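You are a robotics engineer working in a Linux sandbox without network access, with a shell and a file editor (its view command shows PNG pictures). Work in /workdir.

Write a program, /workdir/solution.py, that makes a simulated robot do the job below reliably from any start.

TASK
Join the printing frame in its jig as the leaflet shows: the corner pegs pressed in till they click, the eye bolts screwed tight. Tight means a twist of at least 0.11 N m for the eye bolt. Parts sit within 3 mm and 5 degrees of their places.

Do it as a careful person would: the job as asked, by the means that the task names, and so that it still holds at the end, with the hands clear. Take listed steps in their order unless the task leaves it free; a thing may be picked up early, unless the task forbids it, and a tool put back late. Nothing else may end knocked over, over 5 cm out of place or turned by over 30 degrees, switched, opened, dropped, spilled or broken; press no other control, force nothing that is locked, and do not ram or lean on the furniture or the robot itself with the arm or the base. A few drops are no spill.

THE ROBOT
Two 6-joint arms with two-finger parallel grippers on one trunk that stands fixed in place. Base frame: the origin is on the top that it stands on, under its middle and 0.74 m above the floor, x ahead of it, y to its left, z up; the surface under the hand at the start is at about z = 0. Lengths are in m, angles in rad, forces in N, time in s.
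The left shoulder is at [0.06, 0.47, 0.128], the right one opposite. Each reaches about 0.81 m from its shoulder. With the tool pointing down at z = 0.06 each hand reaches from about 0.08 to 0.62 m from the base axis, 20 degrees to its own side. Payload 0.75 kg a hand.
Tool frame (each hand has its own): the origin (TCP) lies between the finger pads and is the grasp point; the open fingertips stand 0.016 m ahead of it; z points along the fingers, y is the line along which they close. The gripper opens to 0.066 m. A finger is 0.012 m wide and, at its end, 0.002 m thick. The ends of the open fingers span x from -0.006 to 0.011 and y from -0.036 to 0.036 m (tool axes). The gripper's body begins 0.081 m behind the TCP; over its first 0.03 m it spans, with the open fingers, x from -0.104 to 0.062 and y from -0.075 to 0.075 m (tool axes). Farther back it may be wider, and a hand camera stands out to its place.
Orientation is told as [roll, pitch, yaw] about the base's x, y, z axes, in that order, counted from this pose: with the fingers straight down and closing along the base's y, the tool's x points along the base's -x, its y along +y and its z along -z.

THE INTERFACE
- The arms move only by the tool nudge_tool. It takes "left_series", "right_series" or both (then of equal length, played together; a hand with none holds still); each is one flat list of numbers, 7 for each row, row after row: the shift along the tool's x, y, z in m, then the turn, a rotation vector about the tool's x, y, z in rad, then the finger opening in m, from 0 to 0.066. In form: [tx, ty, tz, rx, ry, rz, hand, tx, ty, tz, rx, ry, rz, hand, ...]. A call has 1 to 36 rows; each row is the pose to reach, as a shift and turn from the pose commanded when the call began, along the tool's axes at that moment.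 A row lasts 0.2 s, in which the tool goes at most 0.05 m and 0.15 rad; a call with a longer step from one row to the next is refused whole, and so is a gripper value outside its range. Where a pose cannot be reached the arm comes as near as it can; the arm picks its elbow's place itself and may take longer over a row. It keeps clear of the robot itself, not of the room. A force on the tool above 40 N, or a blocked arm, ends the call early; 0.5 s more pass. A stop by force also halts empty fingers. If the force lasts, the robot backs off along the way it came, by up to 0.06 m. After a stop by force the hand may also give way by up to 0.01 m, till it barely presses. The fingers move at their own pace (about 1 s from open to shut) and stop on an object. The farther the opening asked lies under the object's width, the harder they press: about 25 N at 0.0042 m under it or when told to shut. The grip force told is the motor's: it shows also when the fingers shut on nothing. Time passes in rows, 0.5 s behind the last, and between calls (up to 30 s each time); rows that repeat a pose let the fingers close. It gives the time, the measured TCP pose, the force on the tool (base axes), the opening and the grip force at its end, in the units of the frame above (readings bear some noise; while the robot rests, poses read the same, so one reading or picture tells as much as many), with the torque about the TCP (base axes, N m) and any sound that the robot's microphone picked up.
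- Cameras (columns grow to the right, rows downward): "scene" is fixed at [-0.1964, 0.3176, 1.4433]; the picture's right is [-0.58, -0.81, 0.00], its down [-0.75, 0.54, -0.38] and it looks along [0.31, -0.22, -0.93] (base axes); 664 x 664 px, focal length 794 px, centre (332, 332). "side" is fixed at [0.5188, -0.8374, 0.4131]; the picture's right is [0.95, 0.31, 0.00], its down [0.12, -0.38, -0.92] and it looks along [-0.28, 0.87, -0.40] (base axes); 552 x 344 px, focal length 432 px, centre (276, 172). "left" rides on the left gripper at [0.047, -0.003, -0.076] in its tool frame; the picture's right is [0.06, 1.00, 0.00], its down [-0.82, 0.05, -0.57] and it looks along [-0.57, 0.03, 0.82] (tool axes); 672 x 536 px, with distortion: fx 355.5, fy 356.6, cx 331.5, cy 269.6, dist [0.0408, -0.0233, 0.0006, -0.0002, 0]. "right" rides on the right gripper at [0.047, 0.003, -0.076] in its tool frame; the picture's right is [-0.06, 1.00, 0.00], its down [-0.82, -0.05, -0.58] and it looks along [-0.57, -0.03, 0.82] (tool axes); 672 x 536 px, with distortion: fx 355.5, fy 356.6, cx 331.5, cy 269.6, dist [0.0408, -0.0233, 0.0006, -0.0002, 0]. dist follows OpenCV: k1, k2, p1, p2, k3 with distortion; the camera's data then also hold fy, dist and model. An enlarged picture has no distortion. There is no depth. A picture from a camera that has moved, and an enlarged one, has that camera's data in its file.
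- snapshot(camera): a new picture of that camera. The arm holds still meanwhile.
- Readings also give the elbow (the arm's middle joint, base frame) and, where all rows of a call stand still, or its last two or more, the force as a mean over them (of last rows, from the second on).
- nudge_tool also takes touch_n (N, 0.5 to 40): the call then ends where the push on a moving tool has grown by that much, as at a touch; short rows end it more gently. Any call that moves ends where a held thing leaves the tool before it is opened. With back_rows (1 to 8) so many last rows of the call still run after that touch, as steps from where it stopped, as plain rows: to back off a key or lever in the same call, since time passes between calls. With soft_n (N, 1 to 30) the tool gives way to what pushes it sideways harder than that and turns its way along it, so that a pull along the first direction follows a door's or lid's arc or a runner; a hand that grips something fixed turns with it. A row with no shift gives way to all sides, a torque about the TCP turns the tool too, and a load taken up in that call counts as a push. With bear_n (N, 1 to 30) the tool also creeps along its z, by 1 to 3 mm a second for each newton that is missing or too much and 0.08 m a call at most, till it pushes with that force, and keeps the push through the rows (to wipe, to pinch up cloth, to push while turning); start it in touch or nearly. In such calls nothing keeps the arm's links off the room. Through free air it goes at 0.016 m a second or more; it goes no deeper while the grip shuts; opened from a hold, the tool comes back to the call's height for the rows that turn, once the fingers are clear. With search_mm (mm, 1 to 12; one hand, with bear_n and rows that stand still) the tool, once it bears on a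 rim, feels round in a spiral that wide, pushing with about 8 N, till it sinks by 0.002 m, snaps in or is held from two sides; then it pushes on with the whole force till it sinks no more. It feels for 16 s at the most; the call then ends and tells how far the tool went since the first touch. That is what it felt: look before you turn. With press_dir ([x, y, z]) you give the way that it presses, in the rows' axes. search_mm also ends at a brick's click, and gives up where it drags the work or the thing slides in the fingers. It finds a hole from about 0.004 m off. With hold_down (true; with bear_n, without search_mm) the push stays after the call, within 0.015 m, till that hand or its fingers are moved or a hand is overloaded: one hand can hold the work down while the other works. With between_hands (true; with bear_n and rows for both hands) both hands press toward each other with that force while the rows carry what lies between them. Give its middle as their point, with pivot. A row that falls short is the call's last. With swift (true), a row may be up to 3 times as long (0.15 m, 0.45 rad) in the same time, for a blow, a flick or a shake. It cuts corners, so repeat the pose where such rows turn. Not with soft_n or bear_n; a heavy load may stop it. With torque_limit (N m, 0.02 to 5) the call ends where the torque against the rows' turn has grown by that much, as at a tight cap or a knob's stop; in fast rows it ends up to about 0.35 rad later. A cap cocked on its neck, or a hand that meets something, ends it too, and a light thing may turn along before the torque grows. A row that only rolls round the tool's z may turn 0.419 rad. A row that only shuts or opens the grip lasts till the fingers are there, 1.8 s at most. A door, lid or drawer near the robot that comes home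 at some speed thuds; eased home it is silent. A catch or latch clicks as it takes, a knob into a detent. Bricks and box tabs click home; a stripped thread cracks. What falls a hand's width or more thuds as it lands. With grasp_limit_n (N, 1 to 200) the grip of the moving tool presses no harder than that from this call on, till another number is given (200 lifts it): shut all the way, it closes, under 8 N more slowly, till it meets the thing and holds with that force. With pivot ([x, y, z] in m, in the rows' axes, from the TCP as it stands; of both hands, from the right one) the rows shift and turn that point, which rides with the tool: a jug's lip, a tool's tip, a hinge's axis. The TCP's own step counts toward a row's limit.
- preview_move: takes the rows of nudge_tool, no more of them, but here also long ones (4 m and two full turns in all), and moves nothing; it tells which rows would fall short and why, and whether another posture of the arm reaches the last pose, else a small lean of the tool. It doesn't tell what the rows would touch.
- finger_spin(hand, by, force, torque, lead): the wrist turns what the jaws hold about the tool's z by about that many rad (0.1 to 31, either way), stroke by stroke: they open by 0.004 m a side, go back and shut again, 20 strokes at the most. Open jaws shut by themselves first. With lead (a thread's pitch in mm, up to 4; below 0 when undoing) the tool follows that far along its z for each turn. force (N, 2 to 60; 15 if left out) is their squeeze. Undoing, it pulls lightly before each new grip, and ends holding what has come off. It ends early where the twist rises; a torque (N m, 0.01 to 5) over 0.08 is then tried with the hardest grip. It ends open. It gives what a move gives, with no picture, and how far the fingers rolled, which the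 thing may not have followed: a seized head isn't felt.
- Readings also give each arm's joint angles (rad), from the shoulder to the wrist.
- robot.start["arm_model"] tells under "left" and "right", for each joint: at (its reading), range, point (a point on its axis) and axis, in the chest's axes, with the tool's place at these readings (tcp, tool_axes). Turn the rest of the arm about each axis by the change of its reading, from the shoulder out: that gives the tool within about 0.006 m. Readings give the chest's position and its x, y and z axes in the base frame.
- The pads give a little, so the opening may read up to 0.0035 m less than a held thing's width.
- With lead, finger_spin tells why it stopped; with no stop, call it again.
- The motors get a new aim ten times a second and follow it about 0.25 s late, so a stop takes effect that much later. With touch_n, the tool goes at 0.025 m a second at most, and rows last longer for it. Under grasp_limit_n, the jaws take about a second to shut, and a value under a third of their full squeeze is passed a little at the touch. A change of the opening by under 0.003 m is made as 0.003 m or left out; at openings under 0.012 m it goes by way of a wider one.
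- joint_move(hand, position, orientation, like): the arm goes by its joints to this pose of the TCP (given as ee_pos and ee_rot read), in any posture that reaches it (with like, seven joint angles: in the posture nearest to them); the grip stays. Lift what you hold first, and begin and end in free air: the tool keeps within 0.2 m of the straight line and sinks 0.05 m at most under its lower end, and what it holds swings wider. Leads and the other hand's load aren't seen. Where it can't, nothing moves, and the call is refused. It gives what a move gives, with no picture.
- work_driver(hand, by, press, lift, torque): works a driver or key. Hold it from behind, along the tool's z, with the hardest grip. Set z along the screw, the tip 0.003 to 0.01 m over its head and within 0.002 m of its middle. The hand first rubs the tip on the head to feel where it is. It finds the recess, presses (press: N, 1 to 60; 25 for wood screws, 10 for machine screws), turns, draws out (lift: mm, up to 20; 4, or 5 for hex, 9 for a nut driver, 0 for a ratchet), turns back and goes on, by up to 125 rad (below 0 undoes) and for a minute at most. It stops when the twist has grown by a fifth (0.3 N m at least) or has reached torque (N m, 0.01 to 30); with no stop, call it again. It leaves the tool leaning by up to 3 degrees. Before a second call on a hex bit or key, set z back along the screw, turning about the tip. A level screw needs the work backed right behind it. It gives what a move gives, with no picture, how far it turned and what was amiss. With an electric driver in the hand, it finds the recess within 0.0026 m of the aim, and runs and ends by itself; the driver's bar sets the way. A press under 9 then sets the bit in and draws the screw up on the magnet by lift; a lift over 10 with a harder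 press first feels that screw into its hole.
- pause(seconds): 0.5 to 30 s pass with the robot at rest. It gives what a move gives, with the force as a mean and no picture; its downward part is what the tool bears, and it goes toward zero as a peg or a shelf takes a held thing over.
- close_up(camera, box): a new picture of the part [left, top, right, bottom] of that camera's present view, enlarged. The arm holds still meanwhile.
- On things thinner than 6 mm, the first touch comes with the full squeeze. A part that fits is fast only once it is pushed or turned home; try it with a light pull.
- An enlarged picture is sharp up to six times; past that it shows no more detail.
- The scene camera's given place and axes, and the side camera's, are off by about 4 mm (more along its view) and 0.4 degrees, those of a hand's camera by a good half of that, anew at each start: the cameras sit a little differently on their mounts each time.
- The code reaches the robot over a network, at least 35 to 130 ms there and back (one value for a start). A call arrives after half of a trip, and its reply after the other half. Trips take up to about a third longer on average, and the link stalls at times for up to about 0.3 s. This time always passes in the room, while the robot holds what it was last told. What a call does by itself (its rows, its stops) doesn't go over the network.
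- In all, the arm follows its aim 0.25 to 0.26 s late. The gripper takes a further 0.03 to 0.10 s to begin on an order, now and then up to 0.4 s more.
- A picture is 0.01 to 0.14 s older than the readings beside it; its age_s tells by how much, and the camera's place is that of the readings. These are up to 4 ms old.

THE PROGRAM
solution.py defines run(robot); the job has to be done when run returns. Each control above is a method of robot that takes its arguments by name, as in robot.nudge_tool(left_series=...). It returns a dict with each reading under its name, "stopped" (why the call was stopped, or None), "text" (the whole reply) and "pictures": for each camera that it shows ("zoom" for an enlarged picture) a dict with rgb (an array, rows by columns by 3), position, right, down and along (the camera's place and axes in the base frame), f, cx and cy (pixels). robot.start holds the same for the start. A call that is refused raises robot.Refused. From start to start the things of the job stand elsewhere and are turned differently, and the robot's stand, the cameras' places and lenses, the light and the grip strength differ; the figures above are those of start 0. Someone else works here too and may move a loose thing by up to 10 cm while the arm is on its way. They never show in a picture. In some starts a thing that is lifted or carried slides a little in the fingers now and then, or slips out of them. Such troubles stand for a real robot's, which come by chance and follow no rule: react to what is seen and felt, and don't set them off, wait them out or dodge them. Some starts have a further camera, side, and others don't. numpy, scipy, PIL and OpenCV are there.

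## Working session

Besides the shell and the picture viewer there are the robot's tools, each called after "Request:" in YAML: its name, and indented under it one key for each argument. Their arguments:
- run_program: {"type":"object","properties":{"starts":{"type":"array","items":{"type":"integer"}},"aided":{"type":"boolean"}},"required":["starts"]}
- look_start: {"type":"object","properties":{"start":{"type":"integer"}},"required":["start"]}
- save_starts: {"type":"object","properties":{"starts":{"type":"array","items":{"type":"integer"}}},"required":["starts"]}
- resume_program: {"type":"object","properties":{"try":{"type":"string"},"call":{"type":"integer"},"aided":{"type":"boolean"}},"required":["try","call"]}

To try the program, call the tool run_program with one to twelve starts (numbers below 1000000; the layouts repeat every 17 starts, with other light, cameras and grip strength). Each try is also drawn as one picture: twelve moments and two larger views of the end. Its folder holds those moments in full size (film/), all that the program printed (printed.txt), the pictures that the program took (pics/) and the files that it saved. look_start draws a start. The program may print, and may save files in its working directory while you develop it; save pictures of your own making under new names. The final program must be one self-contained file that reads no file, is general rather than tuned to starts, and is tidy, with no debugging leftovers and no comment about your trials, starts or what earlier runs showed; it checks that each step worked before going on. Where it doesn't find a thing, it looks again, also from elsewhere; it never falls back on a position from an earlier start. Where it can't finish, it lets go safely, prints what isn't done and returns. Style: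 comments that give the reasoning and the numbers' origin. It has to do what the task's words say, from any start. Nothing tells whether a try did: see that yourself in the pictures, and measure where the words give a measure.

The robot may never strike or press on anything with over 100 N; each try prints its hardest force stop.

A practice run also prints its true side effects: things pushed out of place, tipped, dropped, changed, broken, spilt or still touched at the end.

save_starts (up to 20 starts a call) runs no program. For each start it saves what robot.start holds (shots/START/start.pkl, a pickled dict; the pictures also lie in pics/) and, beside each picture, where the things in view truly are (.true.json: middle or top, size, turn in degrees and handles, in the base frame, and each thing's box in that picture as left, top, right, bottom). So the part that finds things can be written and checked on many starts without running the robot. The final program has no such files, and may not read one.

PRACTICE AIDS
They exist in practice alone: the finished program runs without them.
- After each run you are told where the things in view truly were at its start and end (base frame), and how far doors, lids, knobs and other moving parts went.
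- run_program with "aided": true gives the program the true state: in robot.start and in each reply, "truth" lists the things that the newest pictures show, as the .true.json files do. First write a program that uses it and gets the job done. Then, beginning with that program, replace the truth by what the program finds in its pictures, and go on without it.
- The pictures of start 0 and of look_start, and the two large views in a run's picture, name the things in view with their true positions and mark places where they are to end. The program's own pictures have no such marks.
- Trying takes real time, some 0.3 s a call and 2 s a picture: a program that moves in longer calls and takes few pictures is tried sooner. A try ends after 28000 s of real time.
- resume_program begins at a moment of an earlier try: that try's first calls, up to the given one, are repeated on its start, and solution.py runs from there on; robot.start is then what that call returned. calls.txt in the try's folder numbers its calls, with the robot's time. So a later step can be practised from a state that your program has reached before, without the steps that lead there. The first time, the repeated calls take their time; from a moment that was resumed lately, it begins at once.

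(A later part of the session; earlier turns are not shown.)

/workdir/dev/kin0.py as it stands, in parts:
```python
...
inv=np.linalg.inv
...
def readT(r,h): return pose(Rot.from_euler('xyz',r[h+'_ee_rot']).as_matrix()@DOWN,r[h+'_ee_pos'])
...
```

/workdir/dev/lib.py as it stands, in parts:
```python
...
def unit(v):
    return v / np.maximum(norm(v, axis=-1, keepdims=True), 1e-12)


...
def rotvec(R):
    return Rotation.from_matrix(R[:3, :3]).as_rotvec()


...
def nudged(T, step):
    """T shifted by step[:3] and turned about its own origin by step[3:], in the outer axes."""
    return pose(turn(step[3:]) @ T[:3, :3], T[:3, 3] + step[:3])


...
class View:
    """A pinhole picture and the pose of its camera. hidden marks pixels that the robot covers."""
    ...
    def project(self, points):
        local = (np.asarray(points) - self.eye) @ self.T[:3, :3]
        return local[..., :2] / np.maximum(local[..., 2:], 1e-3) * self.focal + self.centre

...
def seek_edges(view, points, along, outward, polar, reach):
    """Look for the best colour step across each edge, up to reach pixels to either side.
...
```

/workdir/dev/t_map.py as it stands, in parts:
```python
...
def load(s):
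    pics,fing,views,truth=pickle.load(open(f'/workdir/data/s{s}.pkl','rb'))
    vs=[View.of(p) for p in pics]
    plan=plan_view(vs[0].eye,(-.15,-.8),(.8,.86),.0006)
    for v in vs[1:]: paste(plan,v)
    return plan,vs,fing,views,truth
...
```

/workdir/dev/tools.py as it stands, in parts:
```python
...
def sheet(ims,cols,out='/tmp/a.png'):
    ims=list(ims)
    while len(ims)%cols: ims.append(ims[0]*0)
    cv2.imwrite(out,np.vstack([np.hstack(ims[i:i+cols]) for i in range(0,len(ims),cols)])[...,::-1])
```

```bash
cd /workdir/dev; cat build.py ed.py tools.py t_find.py mont.py kin0.py surv0.py; cat ../solution.py
```

```text
import glob,sys
src=''.join(open(f).read() for f in sorted(glob.glob('/workdir/dev/parts/*.py')))
src=src.rstrip('\n')+'\n'
open('/workdir/dev/lib.py','w').write(src)
if len(sys.argv)>1:
    extra=open(sys.argv[1]).read() if sys.argv[1]!='final' else ''
    open('/workdir/solution.py','w').write(src+extra)
import glob,re
def rep(old,new,count=1):
    hits=[f for f in glob.glob('/workdir/dev/parts/*.py') if old in open(f).read()]
    assert len(hits)==1,(hits,old[:80])
    s=open(hits[0]).read();assert count==0 or s.count(old)==count,(s.count(old),old[:80])
    open(hits[0],'w').write(s.replace(old,new))
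def redef(name,new,cls=None):
    """replace a def/class (top level, or a method of cls) by new text"""
    for f in glob.glob('/workdir/dev/parts/*.py'):
        s=open(f).read();start=0
        if cls:
            m=re.search(r'^class %s\b'%cls,s,re.M)
            if not m: continue
            start=m.start()
        ind='    ' if cls else ''
        m=re.compile(r'^(%s@\w+\n)?%s(def|class) %s\b'%(ind,ind,name),re.M).search(s,start)
        if not m: continue
        e=re.compile(r'\n+(?=^ {0,%d}[^ \n])|\n*\Z'%len(ind),re.M).search(s,m.end())
        new=new.strip('\n')
        open(f,'w').write(s[:m.start()]+new+s[e.start():] if new else s[:m.start()]+s[e.end():]);return
    raise KeyError(name)
from t_map import *
def truthT(t):
    n=t['name'];y=rad(t['yaw']);c=np.array(t['centre'])
    kind={'pale long bar':'pale bar','dark long bar':'dark bar','short bar':'short bar','corner peg':'peg','eye bolt':'bolt','peg holder':'peg holder','eye bolt holder':'bolt holder'}.get(n)
    if kind is None: return None,None
    if kind in('peg','bolt'):
        R=turn(Z*y)@turn(X*rad(t['tilt']));return kind,pose(R,c)@shift(-SHAPES[kind].middle)
    return kind,flat(c[0],c[1],c[2]-t['size'][2]/2,y+(0 if 'long' in n else np.pi/2))
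def overlay(view,shape,T,size=400,pad=1.15,centre=None,radius=None,gamma=.7):
    m=carry(T,shape.middle if centre is None else centre);c=view.project(m);r=(radius or shape.radius)*pad*view.scale(m);k=size/2/r
    M=np.array([[k,0,size/2-k*c[0]],[0,k,size/2-k*c[1]]])
    im=cv2.warpAffine(view.rgb,M,(size,size),flags=cv2.INTER_CUBIC);im=(255*(im/255.)**gamma).astype('u1')
    hid=cv2.warpAffine(view.hidden,M,(size,size),flags=0)>0;im[hid,2]=np.minimum(im[hid,2].astype(int)+40,255)
    e=shape.edges(carry(inv(T),view.eye))
    for u in (view.project(carry(T,e[:,:3]))-c)*k+size/2: cv2.circle(im,(int(u[0]*16),int(u[1]*16)),14,(255,0,0),-1,cv2.LINE_AA,4)
    return im
def sheet(ims,cols,out='/tmp/a.png'):
    ims=list(ims)
    while len(ims)%cols: ims.append(ims[0]*0)
    cv2.imwrite(out,np.vstack([np.hstack(ims[i:i+cols]) for i in range(0,len(ims),cols)])[...,::-1])
from tools import *
res={}
ims=[]
for s in (map(int,sys.argv[1:]) if sys.argv[1:] else range(15)):
    plan,vs,fing,views,truth=load(s);t0=time.time()
    for y in (.47,-.47): plan.hide([np.vstack([circle(8)*.112+(.06,y,z) for z in(0,.02)]),np.vstack([circle(8)*.07+(.06,y,z) for z in(0,.15)])])
    plan.hide([box_corners((-.5,-1,0),(-.06,1,0)),box_corners((-.05,-.05,0),(.05,.05,.1))])
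    tones=Tones(plan);jig=find_jig(tones);lf=find_leaflet(tones)
    floor=lambda p: BOARD*(jig.shape.solids[0].distance(carry(inv(jig.T),[p[0],p[1],.005]))<0)
    t1=time.time();wood=find_wood(tones,floor);t2=time.time()
    a,b=lf;back=np.cross(unit(b-a),Z)
    plan.hide([np.array([a,b,a+back*.193+Z*.265,b+back*.193+Z*.265])]);tones=Tones(plan)
    small=find_small(tones,'peg',floor)+find_small(tones,'bolt',floor);t3=time.time()
    th=wood+small;tr=[Thing(*truthT(t)) for t in truth if truthT(t)[0]]
    pairs=[(t,min([u for u in tr if u.kind==t.kind],key=lambda u:norm(u.middle-t.middle))) for t in th]
    d=np.array([t.middle-u.middle for t,u in pairs]);off=np.median(d,0)
    print(s,'jig',(jig.T[:3,3]-off).round(3)[:2],np.degrees(heading(jig.T[:3,0])).round(1),'leaf',round(norm(a-b),3),len(wood),[t.kind[0]+'%.2f'%t.met for t in small],'off',(off*1e3).round(),'worst',(norm((d-off),axis=1).max()*1e3).round(1),[len(small_spots(tones,k)) for k in SMALL],'%.1f %.1f %.1f'%(t1-t0,t2-t1,t3-t2))
    res[s]=(jig.T,lf,[(t.kind,t.T) for t in th])
pickle.dump(res,open('/workdir/data/found.pkl','wb'))
import sys
from PIL import Image, ImageDraw
def mont(files,out,cols=3,w=660,label=True):
    ims=[Image.open(f).convert('RGB') for f in files]
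    ims=[im.resize((w,int(im.height*w/im.width)),Image.LANCZOS) for im in ims]
    h=max(i.height for i in ims)
    rows=(len(ims)+cols-1)//cols
    W=Image.new('RGB',(w*cols,h*rows))
    for i,im in enumerate(ims):
        if label: ImageDraw.Draw(im).text((3,3),files[i].split('/')[-1],fill=(255,255,0))
        W.paste(im,((i%cols)*w,(i//cols)*h))
    W.save(out)
if __name__=='__main__':
    mont(sys.argv[4:],sys.argv[1],int(sys.argv[2]),int(sys.argv[3]))
import numpy as np
from scipy.spatial.transform import Rotation as Rot
def rx(a): return Rot.from_rotvec([a,0,0]).as_matrix()
def ry(a): return Rot.from_rotvec([0,a,0]).as_matrix()
def rz(a): return Rot.from_rotvec([0,0,a]).as_matrix()
def pose(R=np.eye(3),p=(0,0,0)):
    T=np.eye(4);T[:3,:3]=R;T[:3,3]=p;return T
inv=np.linalg.inv
DOWN=np.diag([-1.,1,-1])
LO=np.array([-3.054,-1.815,0.035,-3.054,-1.832,-3.054]);HI=np.array([3.054,1.2217,3.106,3.054,2.199,3.054])
SH={'left':np.array([.06,.47,.128]),'right':np.array([.06,-.47,.128])}
SG={'left':np.array([-1,1,1,-1,1,-1]),'right':np.ones(6)}
def frames(h,a):
    R0=rz(a[0]);R1=R0@ry(a[1]);e=SH[h]+R1@[.06,0,.3];R2=R1@ry(a[2]-np.pi/2);w=e+R2@[.3,0,0]
    R3=R2@rx(a[3]);R4=R3@ry(a[4]);R5=R4@rx(a[5])@ry(np.pi/2)
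    return pose(R5,w+R5[:,2]*.1997),np.array([SH[h],SH[h],e,w,w,w]),np.array([R0[:,2],R0[:,1],R0[:,1],R2[:,0],R3[:,1],R4[:,0]])
def fk(h,a): return frames(h,a)[0]
def ik(h,T,flip=False):
    w=T[:3,3]-T[:3,2]*.1997-SH[h];a0=np.arctan2(w[1],w[0]);r=np.hypot(w[0],w[1]);d=np.linalg.norm(w);L=np.hypot(.06,.3)
    if d>L+.3-1e-3: return None
    up=np.arctan2(r,w[2])-np.arccos((L*L+d*d-.09)/(2*L*d));a1=up-np.arctan2(.06,.3)
    a2=np.arctan2(r-L*np.sin(up),w[2]-L*np.cos(up))-a1
    M=(rz(a0)@ry(a1+a2-np.pi/2)).T@T[:3,:3]@ry(-np.pi/2)
    s=-1 if flip else 1
    return np.array([a0,a1,a2,np.arctan2(s*M[1,0],-s*M[2,0]),s*np.arccos(np.clip(M[0,0],-1,1)),np.arctan2(s*M[0,1],s*M[0,2])])
def readT(r,h): return pose(Rot.from_euler('xyz',r[h+'_ee_rot']).as_matrix()@DOWN,r[h+'_ee_pos'])
def reada(r,h): return np.array(r[h+'_joint angles'])[[0,1,3,4,5,6]]*SG[h]
class Arm:
    def __init__(s,robot,h):
        s.robot=robot;s.h=h;s.r=robot.start;s.cmd=readT(s.r,h);s.w=.066
    def jm(s,a):
        T=fk(s.h,a);q=a*SG[s.h]
        s.r=s.robot.joint_move(hand=s.h,position=T[:3,3].tolist(),orientation=Rot.from_matrix(T[:3,:3]@DOWN).as_euler('xyz').tolist(),like=np.insert(q,2,0).tolist());s.cmd=T
        if s.r['stopped']: print('STOP',s.h,s.r['stopped'],s.r[s.h+'_ee_pos'],s.r[s.h+'_force'])
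        return s.r
    def rows(s,Ts,**kw):
        for i in range(0,len(Ts),36):
            ser=[]
            for T in Ts[i:i+36]:
                D=inv(s.cmd)@T;ser+=[*D[:3,3],*Rot.from_matrix(D[:3,:3]).as_rotvec(),s.w]
            s.r=s.robot.nudge_tool(**{s.h+'_series':[float(x) for x in ser]},**kw);s.cmd=T
            if s.r['stopped']: print('STOP',s.h,s.r['stopped'],s.r[s.h+'_ee_pos'],s.r[s.h+'_force'])
        return s.r
    def goj(s,a,step=.04,rs=.12):
        a0=ik(s.h,s.cmd);n=1
        while True:
            Ts=[s.cmd]+[fk(s.h,a0+(a-a0)*(i+1)/n) for i in range(n)]
            Ds=[inv(A)@B for A,B in zip(Ts,Ts[1:])]
            if all(np.linalg.norm(D[:3,3])<step and Rot.from_matrix(D[:3,:3]).magnitude()<rs for D in Ds):break
            n+=1
        Ts=Ts[1:]
        for i in range(0,n,20): s.rows(Ts[i:i+20])
        return s.r
    @property
    def T(s): return readT(s.r,s.h)
from kin0 import *
import pickle
FOLD=np.array([0,-0.25,1.85,0,1.55,0])
def sg(h): return -1 if h=='left' else 1
def park(a):
    h=a.h
    q=ik(h,a.cmd)
    f=FOLD.copy();f[0]=q[0];a.goj(f)
    f[0]=2.7*sg(h);a.goj(f)
    a.goj(np.array([2.7*sg(h),.2,1.3,0,1.6,0]))
def unpark(a):
    f=FOLD.copy();f[0]=2.7*sg(a.h);a.goj(f);f[0]=.8*sg(a.h);a.goj(f)
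def survey(robot):
    pics=[robot.snapshot(camera='scene')['pictures']['scene']]
    H,W=pics[0]['rgb'].shape[:2]
    n=3;s=W/n+8
    for j in range(n):
        for i in range(n):
            x=(W-s)*i/(n-1);y=(H-s)*j/(n-1)
            pics.append(robot.close_up(camera='scene',box=[x,y,x+s,y+s])['pictures']['zoom'])
    return pics
import sys; sys.path.insert(0,'/workdir/dev')
from surv0 import *
from lib import View
def run(robot):
    A={h:Arm(robot,h) for h in SH}
    for a in A.values(): park(a)
    sc=View.of(robot.start['pictures']['scene']);sd=View.of(robot.start['pictures']['side'])
    out=[]
    def z(cam,v,p,r):
        c=v.project(p)+.5;H,W=v.hidden.shape;r=max(r*v.scale(np.array(p)),W/12)
        try: return robot.close_up(camera=cam,box=[c[0]-r,c[1]-r*H/W,c[0]+r,c[1]+r*H/W])['pictures']['zoom']
        except robot.Refused as e: print(e)
    for t in robot.start['truth']:
        if t['name'] in('corner peg','eye bolt'): out.append((t,z('scene',sc,t['centre'],.03)))
    J=[z('side',sd,[.335+x,-.1+y,.02],.05) for x in(-.09,.09) for y in (-.12,.12)]+[z('scene',sc,[.335+x,-.1+y,.02],.05) for x in(-.09,.09) for y in (-.12,.12)]
    H=[]
    for h,p,yaw,tilt in [('left',[.43,.28,.05],0,0),('left',[.41,.02,.07],0,0),('left',[.26,.01,.06],-1.57,0),('right',[.315,-.325,.04],0,0),('right',[.26,-.2,.06],3.1,0)]:
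        a=A[h]
        if abs(ik(h,a.cmd)[0])>2: unpark(a)
        T=pose(rz(yaw)@DOWN@ry(tilt),p);U=T.copy();U[2,3]=.12
        a.goj(ik(h,U));a.goj(ik(h,T));a.rows([a.cmd]*2);H.append(robot.close_up(camera=h,box=[165,40,501,308])['pictures']['zoom']);a.goj(ik(h,U))
    pickle.dump((out,J,H),open('/workdir/data/close.pkl','wb'))
```

View /workdir/start0/pics/000_scene.png

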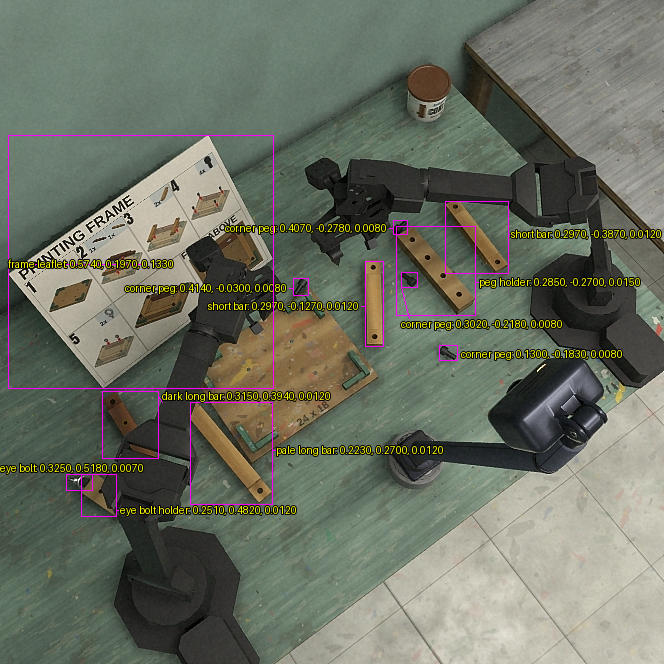

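```bash
cd /workdir; cat dev/t_map.py; ls runs/008_start4 runs/008_start4/* | head -80; ls shots/0 shots/0/pics; cat shots/0/pics/*scene.true.json | head -60; ls pics
```

```text
import sys; sys.path.insert(0,'/workdir/dev')
from lib import *
import pickle,time
def load(s):
    pics,fing,views,truth=pickle.load(open(f'/workdir/data/s{s}.pkl','rb'))
    vs=[View.of(p) for p in pics]
    plan=plan_view(vs[0].eye,(-.15,-.8),(.8,.86),.0006)
    for v in vs[1:]: paste(plan,v)
    return plan,vs,fing,views,truth
if __name__=='__main__':
    t=time.time();plan,*_=load(10);print(time.time()-t)
    cv2.imwrite('/tmp/a.png',cv2.resize(np.rot90(plan.rgb)[...,::-1],None,fx=.66,fy=.66,interpolation=cv2.INTER_AREA))
runs/008_start4/calls.txt
runs/008_start4/film.png
runs/008_start4/printed.txt
runs/008_start4/solution.py

runs/008_start4:
calls.txt
film
film.png
pics
printed.txt
solution.py

runs/008_start4/film:
00_0s.png
01_6s.png
02_15s.png
03_20s.png
04_25s.png
05_31s.png
06_31s.png
07_38s.png
08_46s.png
09_52s.png
10_59s.png
11_62s.png

runs/008_start4/pics:
000_left.json
000_left.png
000_right.json
000_right.png
000_scene.json
000_scene.png
000_side.json
000_side.png
010_zoom.json
010_zoom.png
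011_zoom.json
011_zoom.png
012_zoom.json
012_zoom.png
013_zoom.json
013_zoom.png
014_zoom.json
014_zoom.png
015_zoom.json
015_zoom.png
016_zoom.json
016_zoom.png
017_zoom.json
017_zoom.png
018_zoom.json
018_zoom.png
019_zoom.json
019_zoom.png
020_zoom.json
020_zoom.png
021_zoom.json
021_zoom.png
022_zoom.json
022_zoom.png
023_zoom.json
023_zoom.png
031_zoom.json
031_zoom.png
037_zoom.json
037_zoom.png
043_zoom.json
043_zoom.png
051_zoom.json
051_zoom.png
059_zoom.json
059_zoom.png
shots/0:
pics
start.pkl

shots/0/pics:
000_left.json
000_left.png
000_left.true.json
000_right.json
000_right.png
000_right.true.json
000_scene.json
000_scene.png
000_scene.true.json
000_side.json
000_side.png
000_side.true.json
{"time_s": 0.0, "things": [{"name": "pale long bar", "centre": [0.223, 0.27, 0.012], "size": [0.24, 0.03, 0.024], "yaw": 6.0, "tilt": 0, "foot_top_z": [0.0, 0.024], "box": [190, 402, 272, 504]}, {"name": "dark long bar", "centre": [0.315, 0.394, 0.012], "size": [0.24, 0.03, 0.024], "yaw": 0.0, "tilt": 0, "foot_top_z": [0.0, 0.024], "box": [102, 391, 158, 458]}, {"name": "short bar", "centre": [0.297, -0.387, 0.012], "size": [0.03, 0.18, 0.024], "yaw": -95.0, "tilt": 0, "foot_top_z": [0.0, 0.024], "box": [445, 201, 508, 273]}, {"name": "short bar", "centre": [0.297, -0.127, 0.012], "size": [0.03, 0.18, 0.024], "yaw": 55.0, "tilt": 0, "foot_top_z": [0.0, 0.024], "box": [365, 261, 383, 346]}, {"name": "corner peg", "centre": [0.407, -0.278, 0.008], "size": [0.018, 0.018, 0.034], "yaw": -36.0, "tilt": 79, "foot_top_z": [-0.005, 0.021], "box": [393, 220, 407, 234]}, {"name": "corner peg", "centre": [0.414, -0.03, 0.008], "size": [0.018, 0.018, 0.034], "yaw": 23.0, "tilt": 79, "foot_top_z": [-0.005, 0.021], "box": [293, 278, 308, 295]}, {"name": "corner peg", "centre": [0.13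, -0.183, 0.008], "size": [0.018, 0.018, 0.034], "yaw": -117.0, "tilt": 79, "foot_top_z": [-0.005, 0.021], "box": [439, 345, 457, 360]}, {"name": "corner peg", "centre": [0.302, -0.218, 0.008], "size": [0.018, 0.018, 0.034], "yaw": 6.0, "tilt": 79, "foot_top_z": [-0.004, 0.02], "box": [401, 272, 417, 287]}, {"name": "eye bolt", "centre": [0.325, 0.518, 0.007], "size": [0.032, 0.016, 0.048], "yaw": -46.0, "tilt": 100, "foot_top_z": [-0.006, 0.02], "box": [66, 474, 92, 490]}, {"name": "eye bolt", "centre": [0.268, 0.337, 0.007], "size": [0.032, 0.016, 0.048], "yaw": -46.0, "tilt": 100, "foot_top_z": [-0.005, 0.019]}, {"name": "peg holder", "centre": [0.285, -0.27, 0.015], "size": [0.04, 0.2, 0.03], "yaw": -90.0, "tilt": 0, "foot_top_z": [0.0, 0.03], "box": [396, 226, 475, 315]}, {"name": "frame leaflet", "centre": [0.574, 0.197, 0.133], "size": [0.42, 0.193, 0.265], "yaw": -84.0, "tilt": 0, "foot_top_z": [0.0, 0.265], "box": [8, 135, 273, 388]}, {"name": "eye bolt holder", "centre": [0.251, 0.482, 0.012], "size": [0.04, 0.12, 0.024], "yaw": -68.0, "tilt": 0, "foot_top_z": [0.0, 0.024], "box": [81, 474, 116, 516]}]}
```

```bash
cd /workdir/dev; cat > /tmp/v.py <<'E'
from tools import *
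plan,vs,fing,views,truth=load(3)
ims=[cv2.resize(View.of(p).rgb,(448,357)) for r,p,c in fing['right']+views['right'][::2][:6]]
sheet(ims,3)
for r,p,c in views['right']: print(np.round(r['right_ee_pos'],3),np.round(r['right_ee_rot'],2),r['right_width'])
E
PYTHONPATH=. python3 /tmp/v.py
```

```text
Traceback (most recent call last):
  File "/tmp/v.py", line 1, in <module>
    from tools import *
  File "/workdir/dev/tools.py", line 1, in <module>
    from t_map import *
  File "/workdir/dev/t_map.py", line 2, in <module>
    from lib import *
  File "/workdir/dev/lib.py", line 2, in <module>
    import cv2
ModuleNotFoundError: No module named 'cv2'
```

View /tmp/a.png

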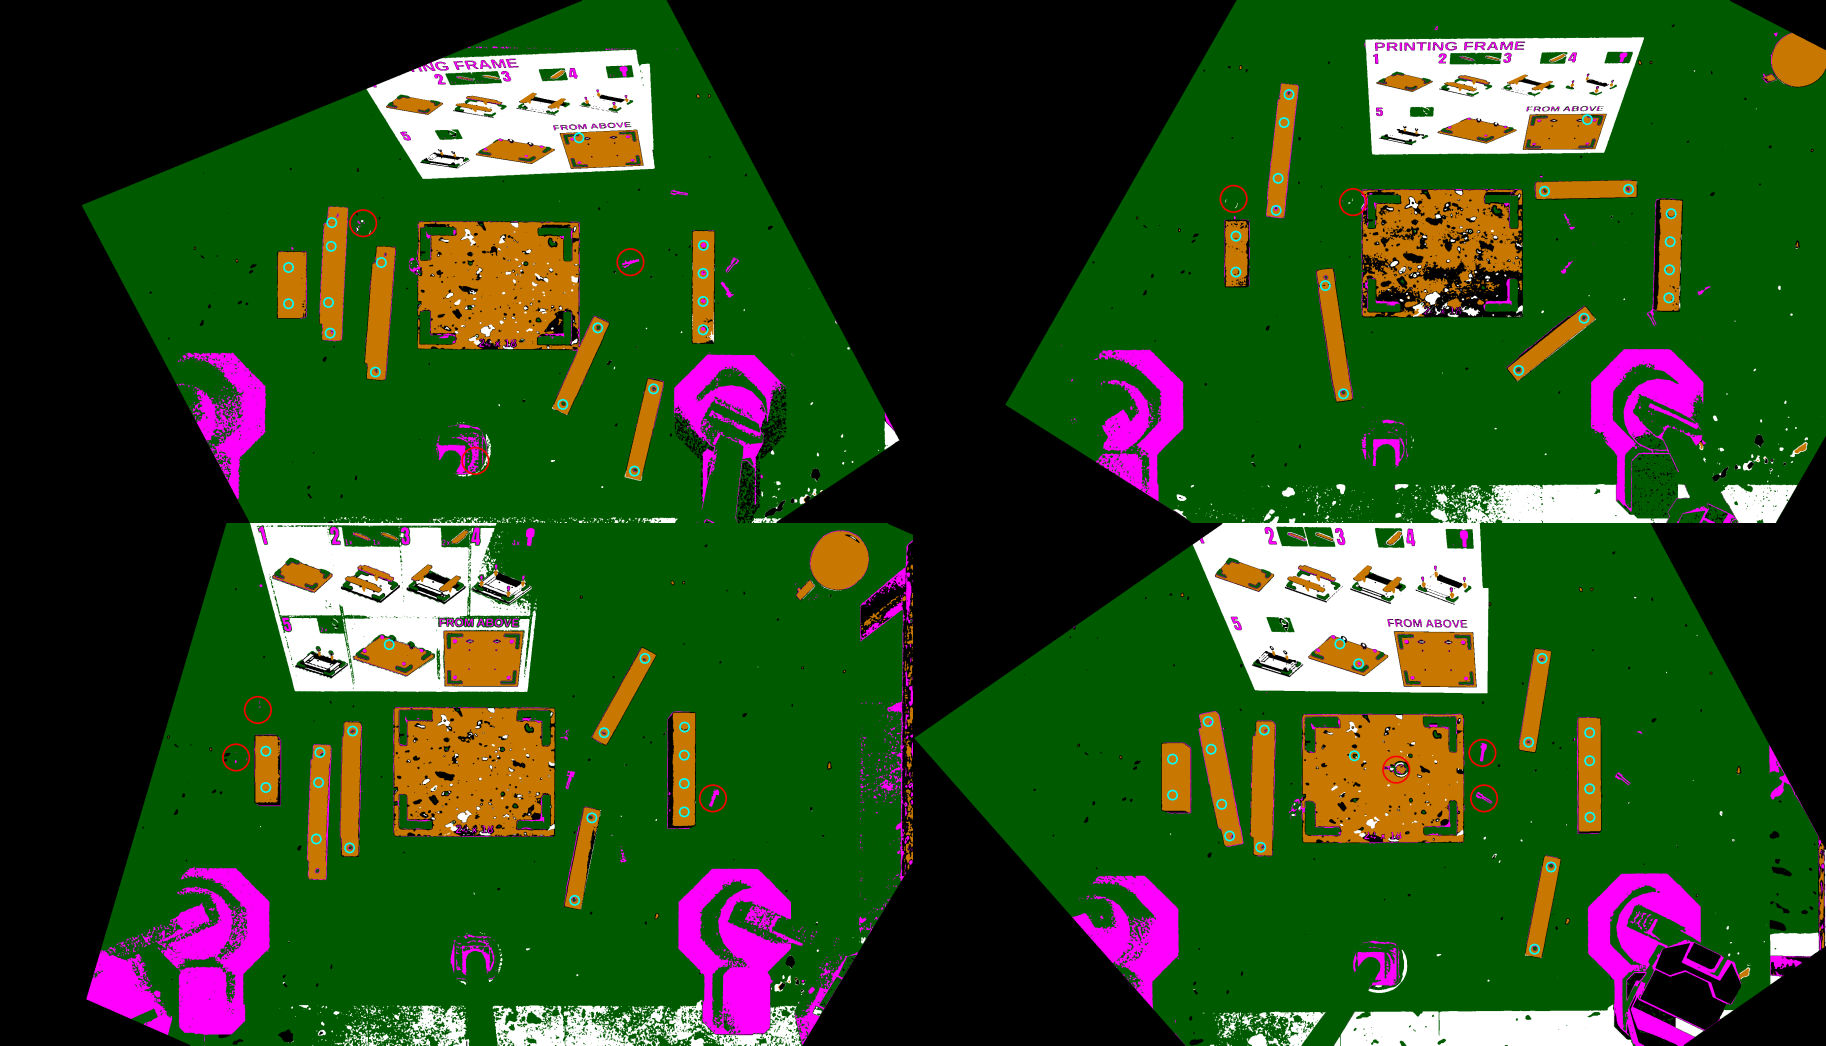

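```bash
echo $PYTHONPATH; cat > /workdir/dev/py <<'E'
#!/bin/bash
cd /workdir/dev; PYTHONPATH=$PYTHONPATH:/workdir/dev OMP_NUM_THREADS=1 OPENBLAS_NUM_THREADS=1 exec python3 "$@"
E
chmod +x /workdir/dev/py; /workdir/dev/py /tmp/v.py
```

```text
[ 0.326 -0.121  0.068] [ 0.   -0.01 -2.94] 0.0661
[ 0.288 -0.139  0.108] [-0.02 -0.02 -1.36] 0.0661
[0.33  0.004 0.076] [0.02 0.   2.35] 0.0661
[ 0.228 -0.27   0.1  ] [-0.01  0.02  0.41] 0.0661
[ 0.257 -0.019  0.094] [0.02 0.01 2.34] 0.0661
[ 0.271 -0.303  0.114] [ 0.01 -0.01  2.88] 0.0661
[ 0.228 -0.289  0.115] [0.01 0.01 1.58] 0.0661
[ 0.218 -0.272  0.11 ] [-0.    0.    0.04] 0.0661
[0.213 0.018 0.069] [ 0.02 -0.01 -2.81] 0.0661
[0.294 0.044 0.11 ] [-0.02 -0.47  0.14] 0.0661
[ 0.261 -0.235  0.114] [-0.02 -0.18 -0.96] 0.0661
[ 0.229 -0.246  0.115] [ 0.02 -0.35  2.87] 0.0661
[ 0.328 -0.06   0.113] [-0.01  0.3   0.2 ] 0.0661
[0.251 0.063 0.112] [-0.02  0.02 -0.32] 0.0661
```

View /tmp/a.png

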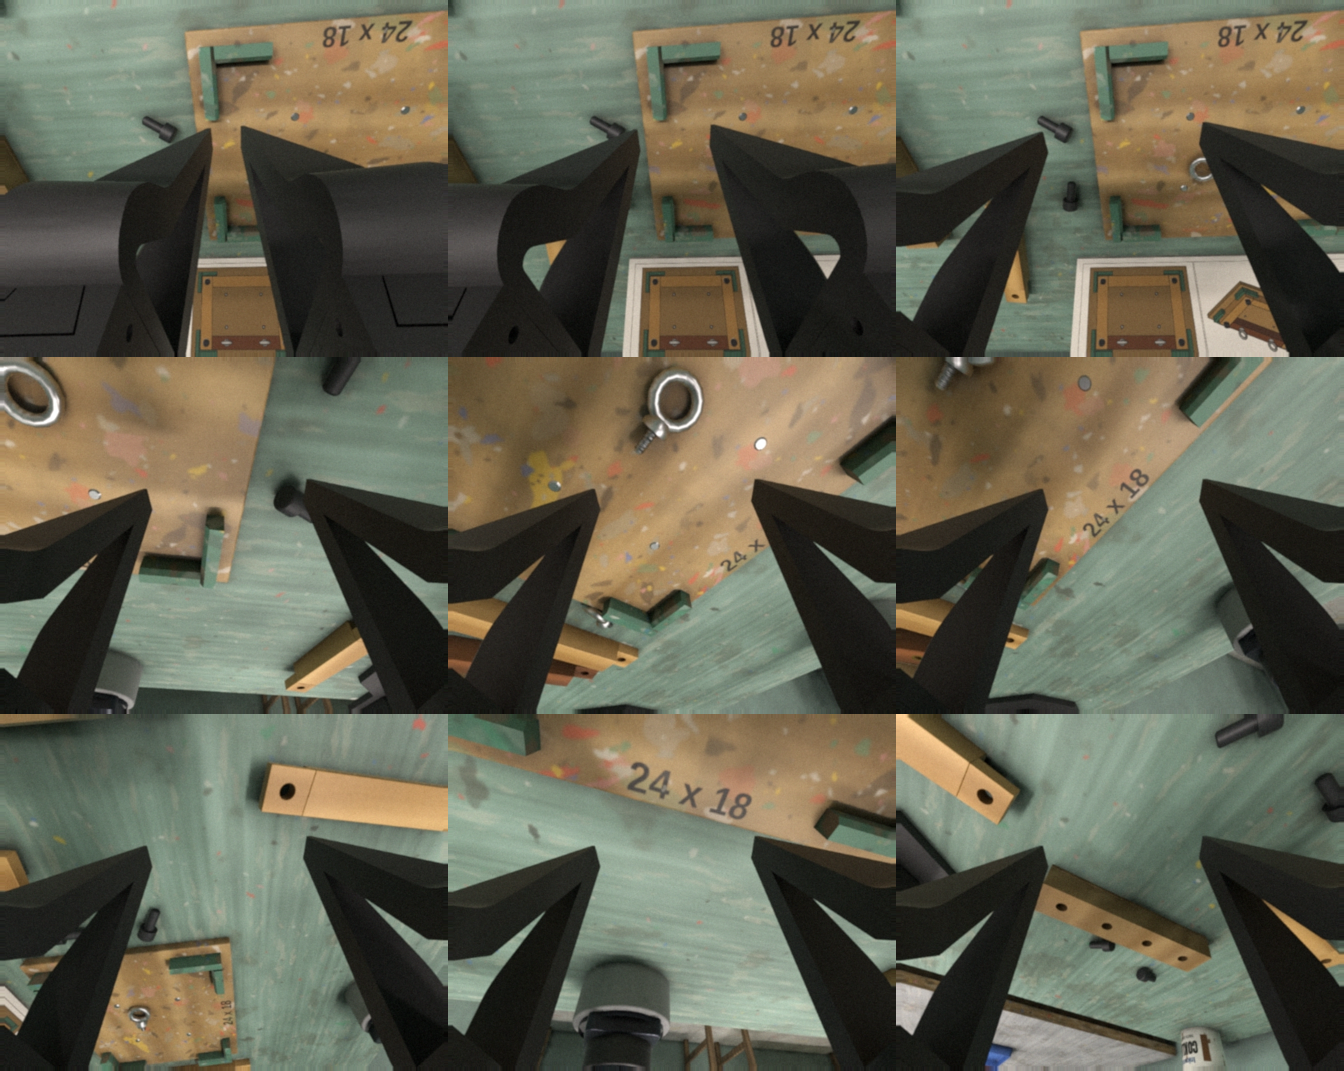

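```bash
cd /workdir/dev; cat > t_fing.py <<'E'
from tools import *
from kin0 import readT
out=[]
for s in range(15):
    pics,fing,views,truth=pickle.load(open(f'/workdir/data/s{s}.pkl','rb'))
    for h in ('left','right'):
        vs=[View.of(p) for r,p,c in views[h]]
        mean=np.mean([v.rgb for v in vs],0).astype('u1')
        M=inv(readT(views[h][0][0],h))@vs[0].T
        out.append((s,h,mean,M,vs[0].focal,vs[0].centre,np.mean([r[h+'_width'] for r,p,c in views[h]]),[(r[h+'_width'],View.of(p).rgb) for r,p,c in fing[h]]))
pickle.dump(out,open('/workdir/data/fing.pkl','wb'))
print([round(o[6],5) for o in out])
print([[w for w,_ in o[7]] for o in out[:8]])
for o in out[:4]: print(o[1],o[3][:3,3].round(4),np.degrees(rotvec(o[3])).round(2),o[4],o[5])
g=lambda im:(255*(im/255.)**.5).astype('u1')
ims=[g(out[i][2]) for i in (0,1)]+[cv2.resize(g(out[1][2])[160:294,x:x+168],(672,536),interpolation=cv2.INTER_CUBIC) for x in (100,400)]
sheet(ims,2)
E
./py t_fing.py
```

```text
[np.float64(0.0657), np.float64(0.0657), np.float64(0.0658), np.float64(0.0656), np.float64(0.066), np.float64(0.066), np.float64(0.0661), np.float64(0.0661), np.float64(0.0656), np.float64(0.0658), np.float64(0.0659), np.float64(0.0656), np.float64(0.0655), np.float64(0.066), np.float64(0.0659), np.float64(0.0659), np.float64(0.0656), np.float64(0.066), np.float64(0.0659), np.float64(0.0655), np.float64(0.0661), np.float64(0.0661), np.float64(0.0655), np.float64(0.0659), np.float64(0.0658), np.float64(0.0655), np.float64(0.0659), np.float64(0.0659), np.float64(0.0657), np.float64(0.0655)]
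[[0.0118, 0.0298, 0.0657], [0.0126, 0.0296, 0.0657], [0.0118, 0.0298, 0.0658], [0.0116, 0.0296, 0.0656], [0.0124, 0.0304, 0.066], [0.0124, 0.0304, 0.066], [0.0122, 0.0304, 0.0661], [0.0125, 0.0304, 0.0661]]
left [ 0.0468 -0.0025 -0.0761] [-28.03 -26.44  83.75] 355.5 [331.  269.1]
right [ 0.0474  0.0023 -0.0755] [-26.95 -28.59  90.27] 355.5 [331.  269.1]
left [ 0.0468 -0.0033 -0.0765] [-28.07 -26.53  83.57] 355.5 [331.  269.1]
right [ 0.0461  0.0024 -0.0752] [-26.79 -28.58  90.14] 355.5 [331.  269.1]
```

View /tmp/a.png

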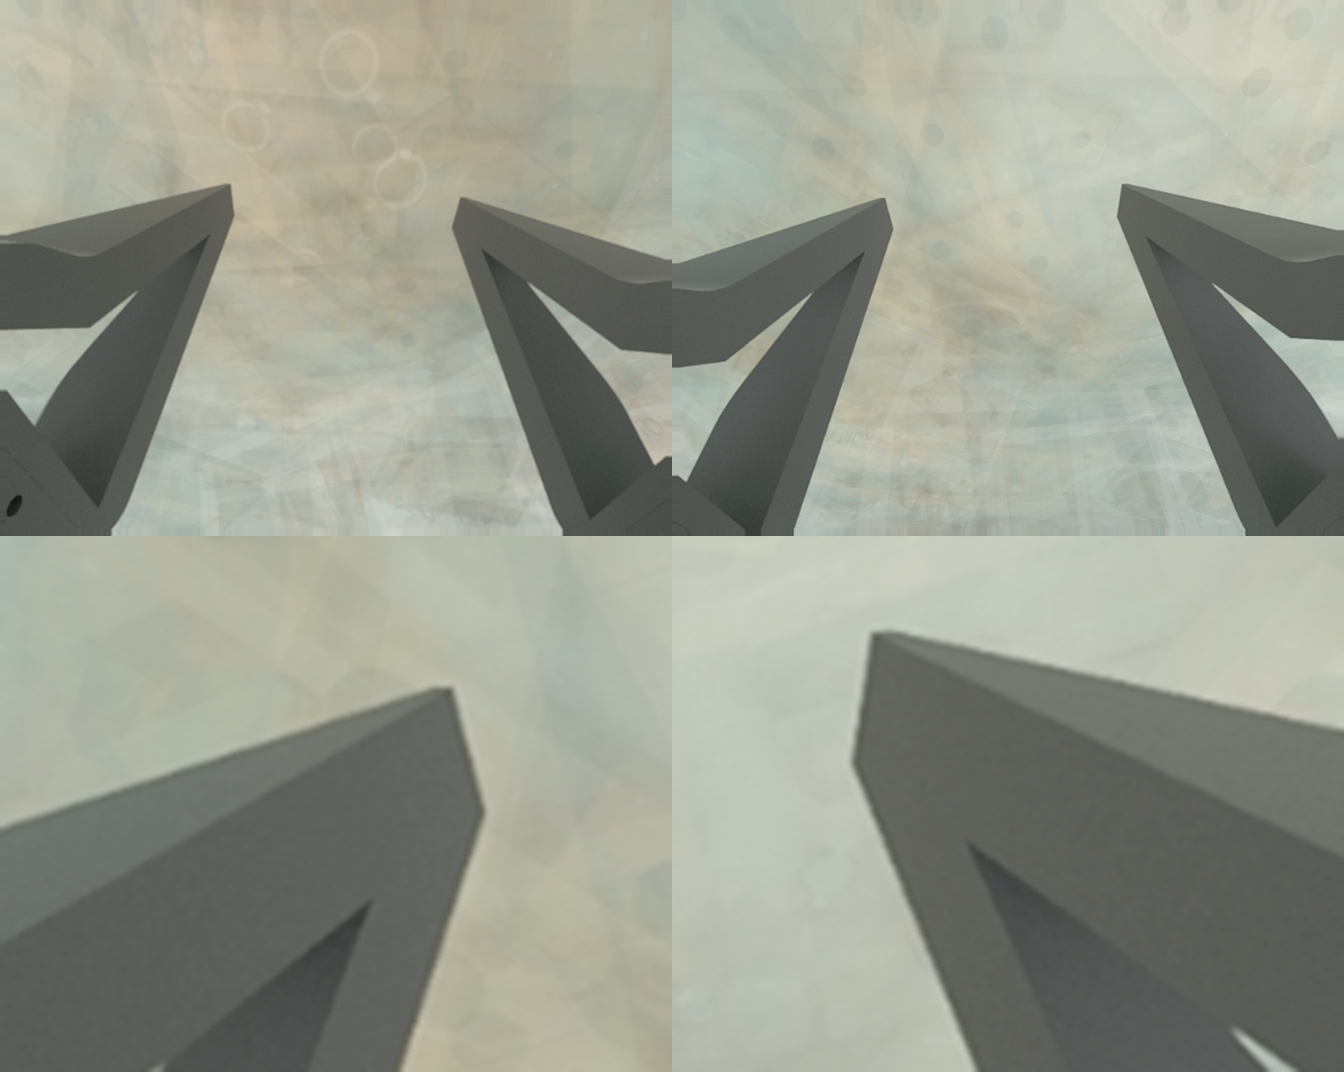

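```bash
cd /workdir/dev; cat > t_fing2.py <<'E'
from tools import *
from scipy.sparse import lil_matrix
np.set_printoptions(suppress=True,precision=2,linewidth=160)
out=pickle.load(open('/workdir/data/fing.pkl','rb'))
def edges(g,w):
    xa,xb,zt,dy,xc,yc,xd,zd,th=g*1e-3
    rows=[]
    for s in(1,-1):
        y=w/2+dy
        A=np.array([xa,s*y,zt]);B=np.array([xb,s*y,zt]);C=np.array([xc,s*(y+yc),-.03]);A2=A+s*Y*th;D=np.array([xd,s*(y+.025),zd])
        for a,b,o,n in((A,B,Z,6),(B,C,-X,10),(A2,D,Z+s*Y,10)):
            t=np.linspace(.15,.85,n)[:,None];rows.append(np.c_[a+t*(b-a),np.tile(np.r_[unit(b-a),o],(n,1))])
    return np.vstack(rows)
g0=np.array([6,-6,16,0,-25,0,15,-15,1.2]);gs=np.array([3,3,3,1,20,5,20,20,1.])
N=len(out);x=np.r_[g0,np.zeros(N*6)]
def cam(i,x): return nudged(out[i][3],x[9+6*i:15+6*i]*1e-3)
for reach in(30,15,8,4,3):
    obs=[]
    for i,o in enumerate(out):
        for w,rgb in [(.066,o[2])]+[(w+.066-o[6],im) for w,im in o[7][:2]]:
            v=View(rgb,o[4],o[5],cam(i,x));e=edges(x[:9],w)
            f,n,st,seen=seek_edges(v,e[:,:3],e[:,3:6],e[:,6:9],np.ones(len(e)),reach)
            obs.append((i,w,v,f,n,(st>.05)*seen*(1 if w==.066 else .3)))
    def res(x):
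        r=[]
        for i,w,v,f,n,wt in obs:
            v.T=cam(i,x);r.append(((v.project(edges(x[:9],w)[:,:3])-f)*n).sum(1)*wt)
        return np.r_[np.concatenate(r),(x[:9]-g0)/gs,(x[9:].reshape(-1,6)/[2.5,2.5,2.5,4,4,4]).ravel()]
    S=lil_matrix((len(res(x)),len(x)));S[:,:9]=1
    for k,o in enumerate(obs): S[52*k:52*k+52,9+6*o[0]:15+6*o[0]]=1
    for j in range(len(x)): S[52*len(obs)+j,j]=1
    x=least_squares(res,x,jac_sparsity=S,loss='soft_l1',max_nfev=15).x
    print(reach,x[:9],np.median(np.abs(res(x)[:52*len(obs)].reshape(-1,3,52)[:,0])))
c=x[9:].reshape(-1,6);print(c.mean(0),c.std(0));print(c[:12])
print('true pos',np.array([cam(i,x)[:3,3] for i in range(N)])[::2].std(0)*1e3,'given',np.array([o[3][:3,3] for o in out])[::2].std(0)*1e3)
E
time ./py t_fing2.py
```

```text
30 [  7.84  -1.4   15.3   -0.17 -19.52   5.3   19.06 -34.36  -1.25] 0.21688439579240115
15 [  7.49  -2.5   16.7   -0.18 -19.47   4.78  17.56 -34.42   2.35] 0.0833058332346566
8 [  7.48  -2.47  16.67  -0.19 -19.29   4.7   17.86 -35.34   1.83] 0.07861179645542568
4 [  7.47  -2.48  16.7   -0.18 -19.29   4.68  17.89 -35.46   1.82] 0.0736512176087673
3 [  7.47  -2.49  16.71  -0.18 -19.29   4.68  17.88 -35.44   1.8 ] 0.07397292612745437
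[-0.08 -0.31 -0.04 -0.11 -0.09  0.46] [2.19 1.48 2.37 1.8  1.69 2.03]
[[ 0.47 -4.39 -2.88 -1.07 -2.38 -1.01]
 [-0.79  0.58 -0.78  1.7  -2.07 -0.88]
 [ 2.55 -1.79 -1.25 -1.68  3.07 -1.05]
 [ 0.71 -0.4  -1.74 -1.93 -2.5   0.72]
 [-0.84 -1.87  2.    0.87 -0.57 -0.03]
 [ 0.39  0.92 -3.68 -2.02  1.43  1.31]
 [-0.86 -0.43 -0.32  0.96 -0.72 -0.7 ]
 [-1.84 -2.16  0.41  1.92 -2.97  2.73]
 [-2.77  0.56  4.97 -2.95 -0.59 -0.61]
 [-2.28  1.75  2.14  2.85  1.07  0.9 ]
 [-0.94 -1.66  2.09 -2.13  0.48  2.48]
 [-1.25 -0.37  1.56  0.39  1.98 -0.11]]
true pos [2.41 1.29 2.15] given [0.42 0.4  0.2 ]
real	0m16.841s
user	0m16.477s
sys	0m0.158s
```

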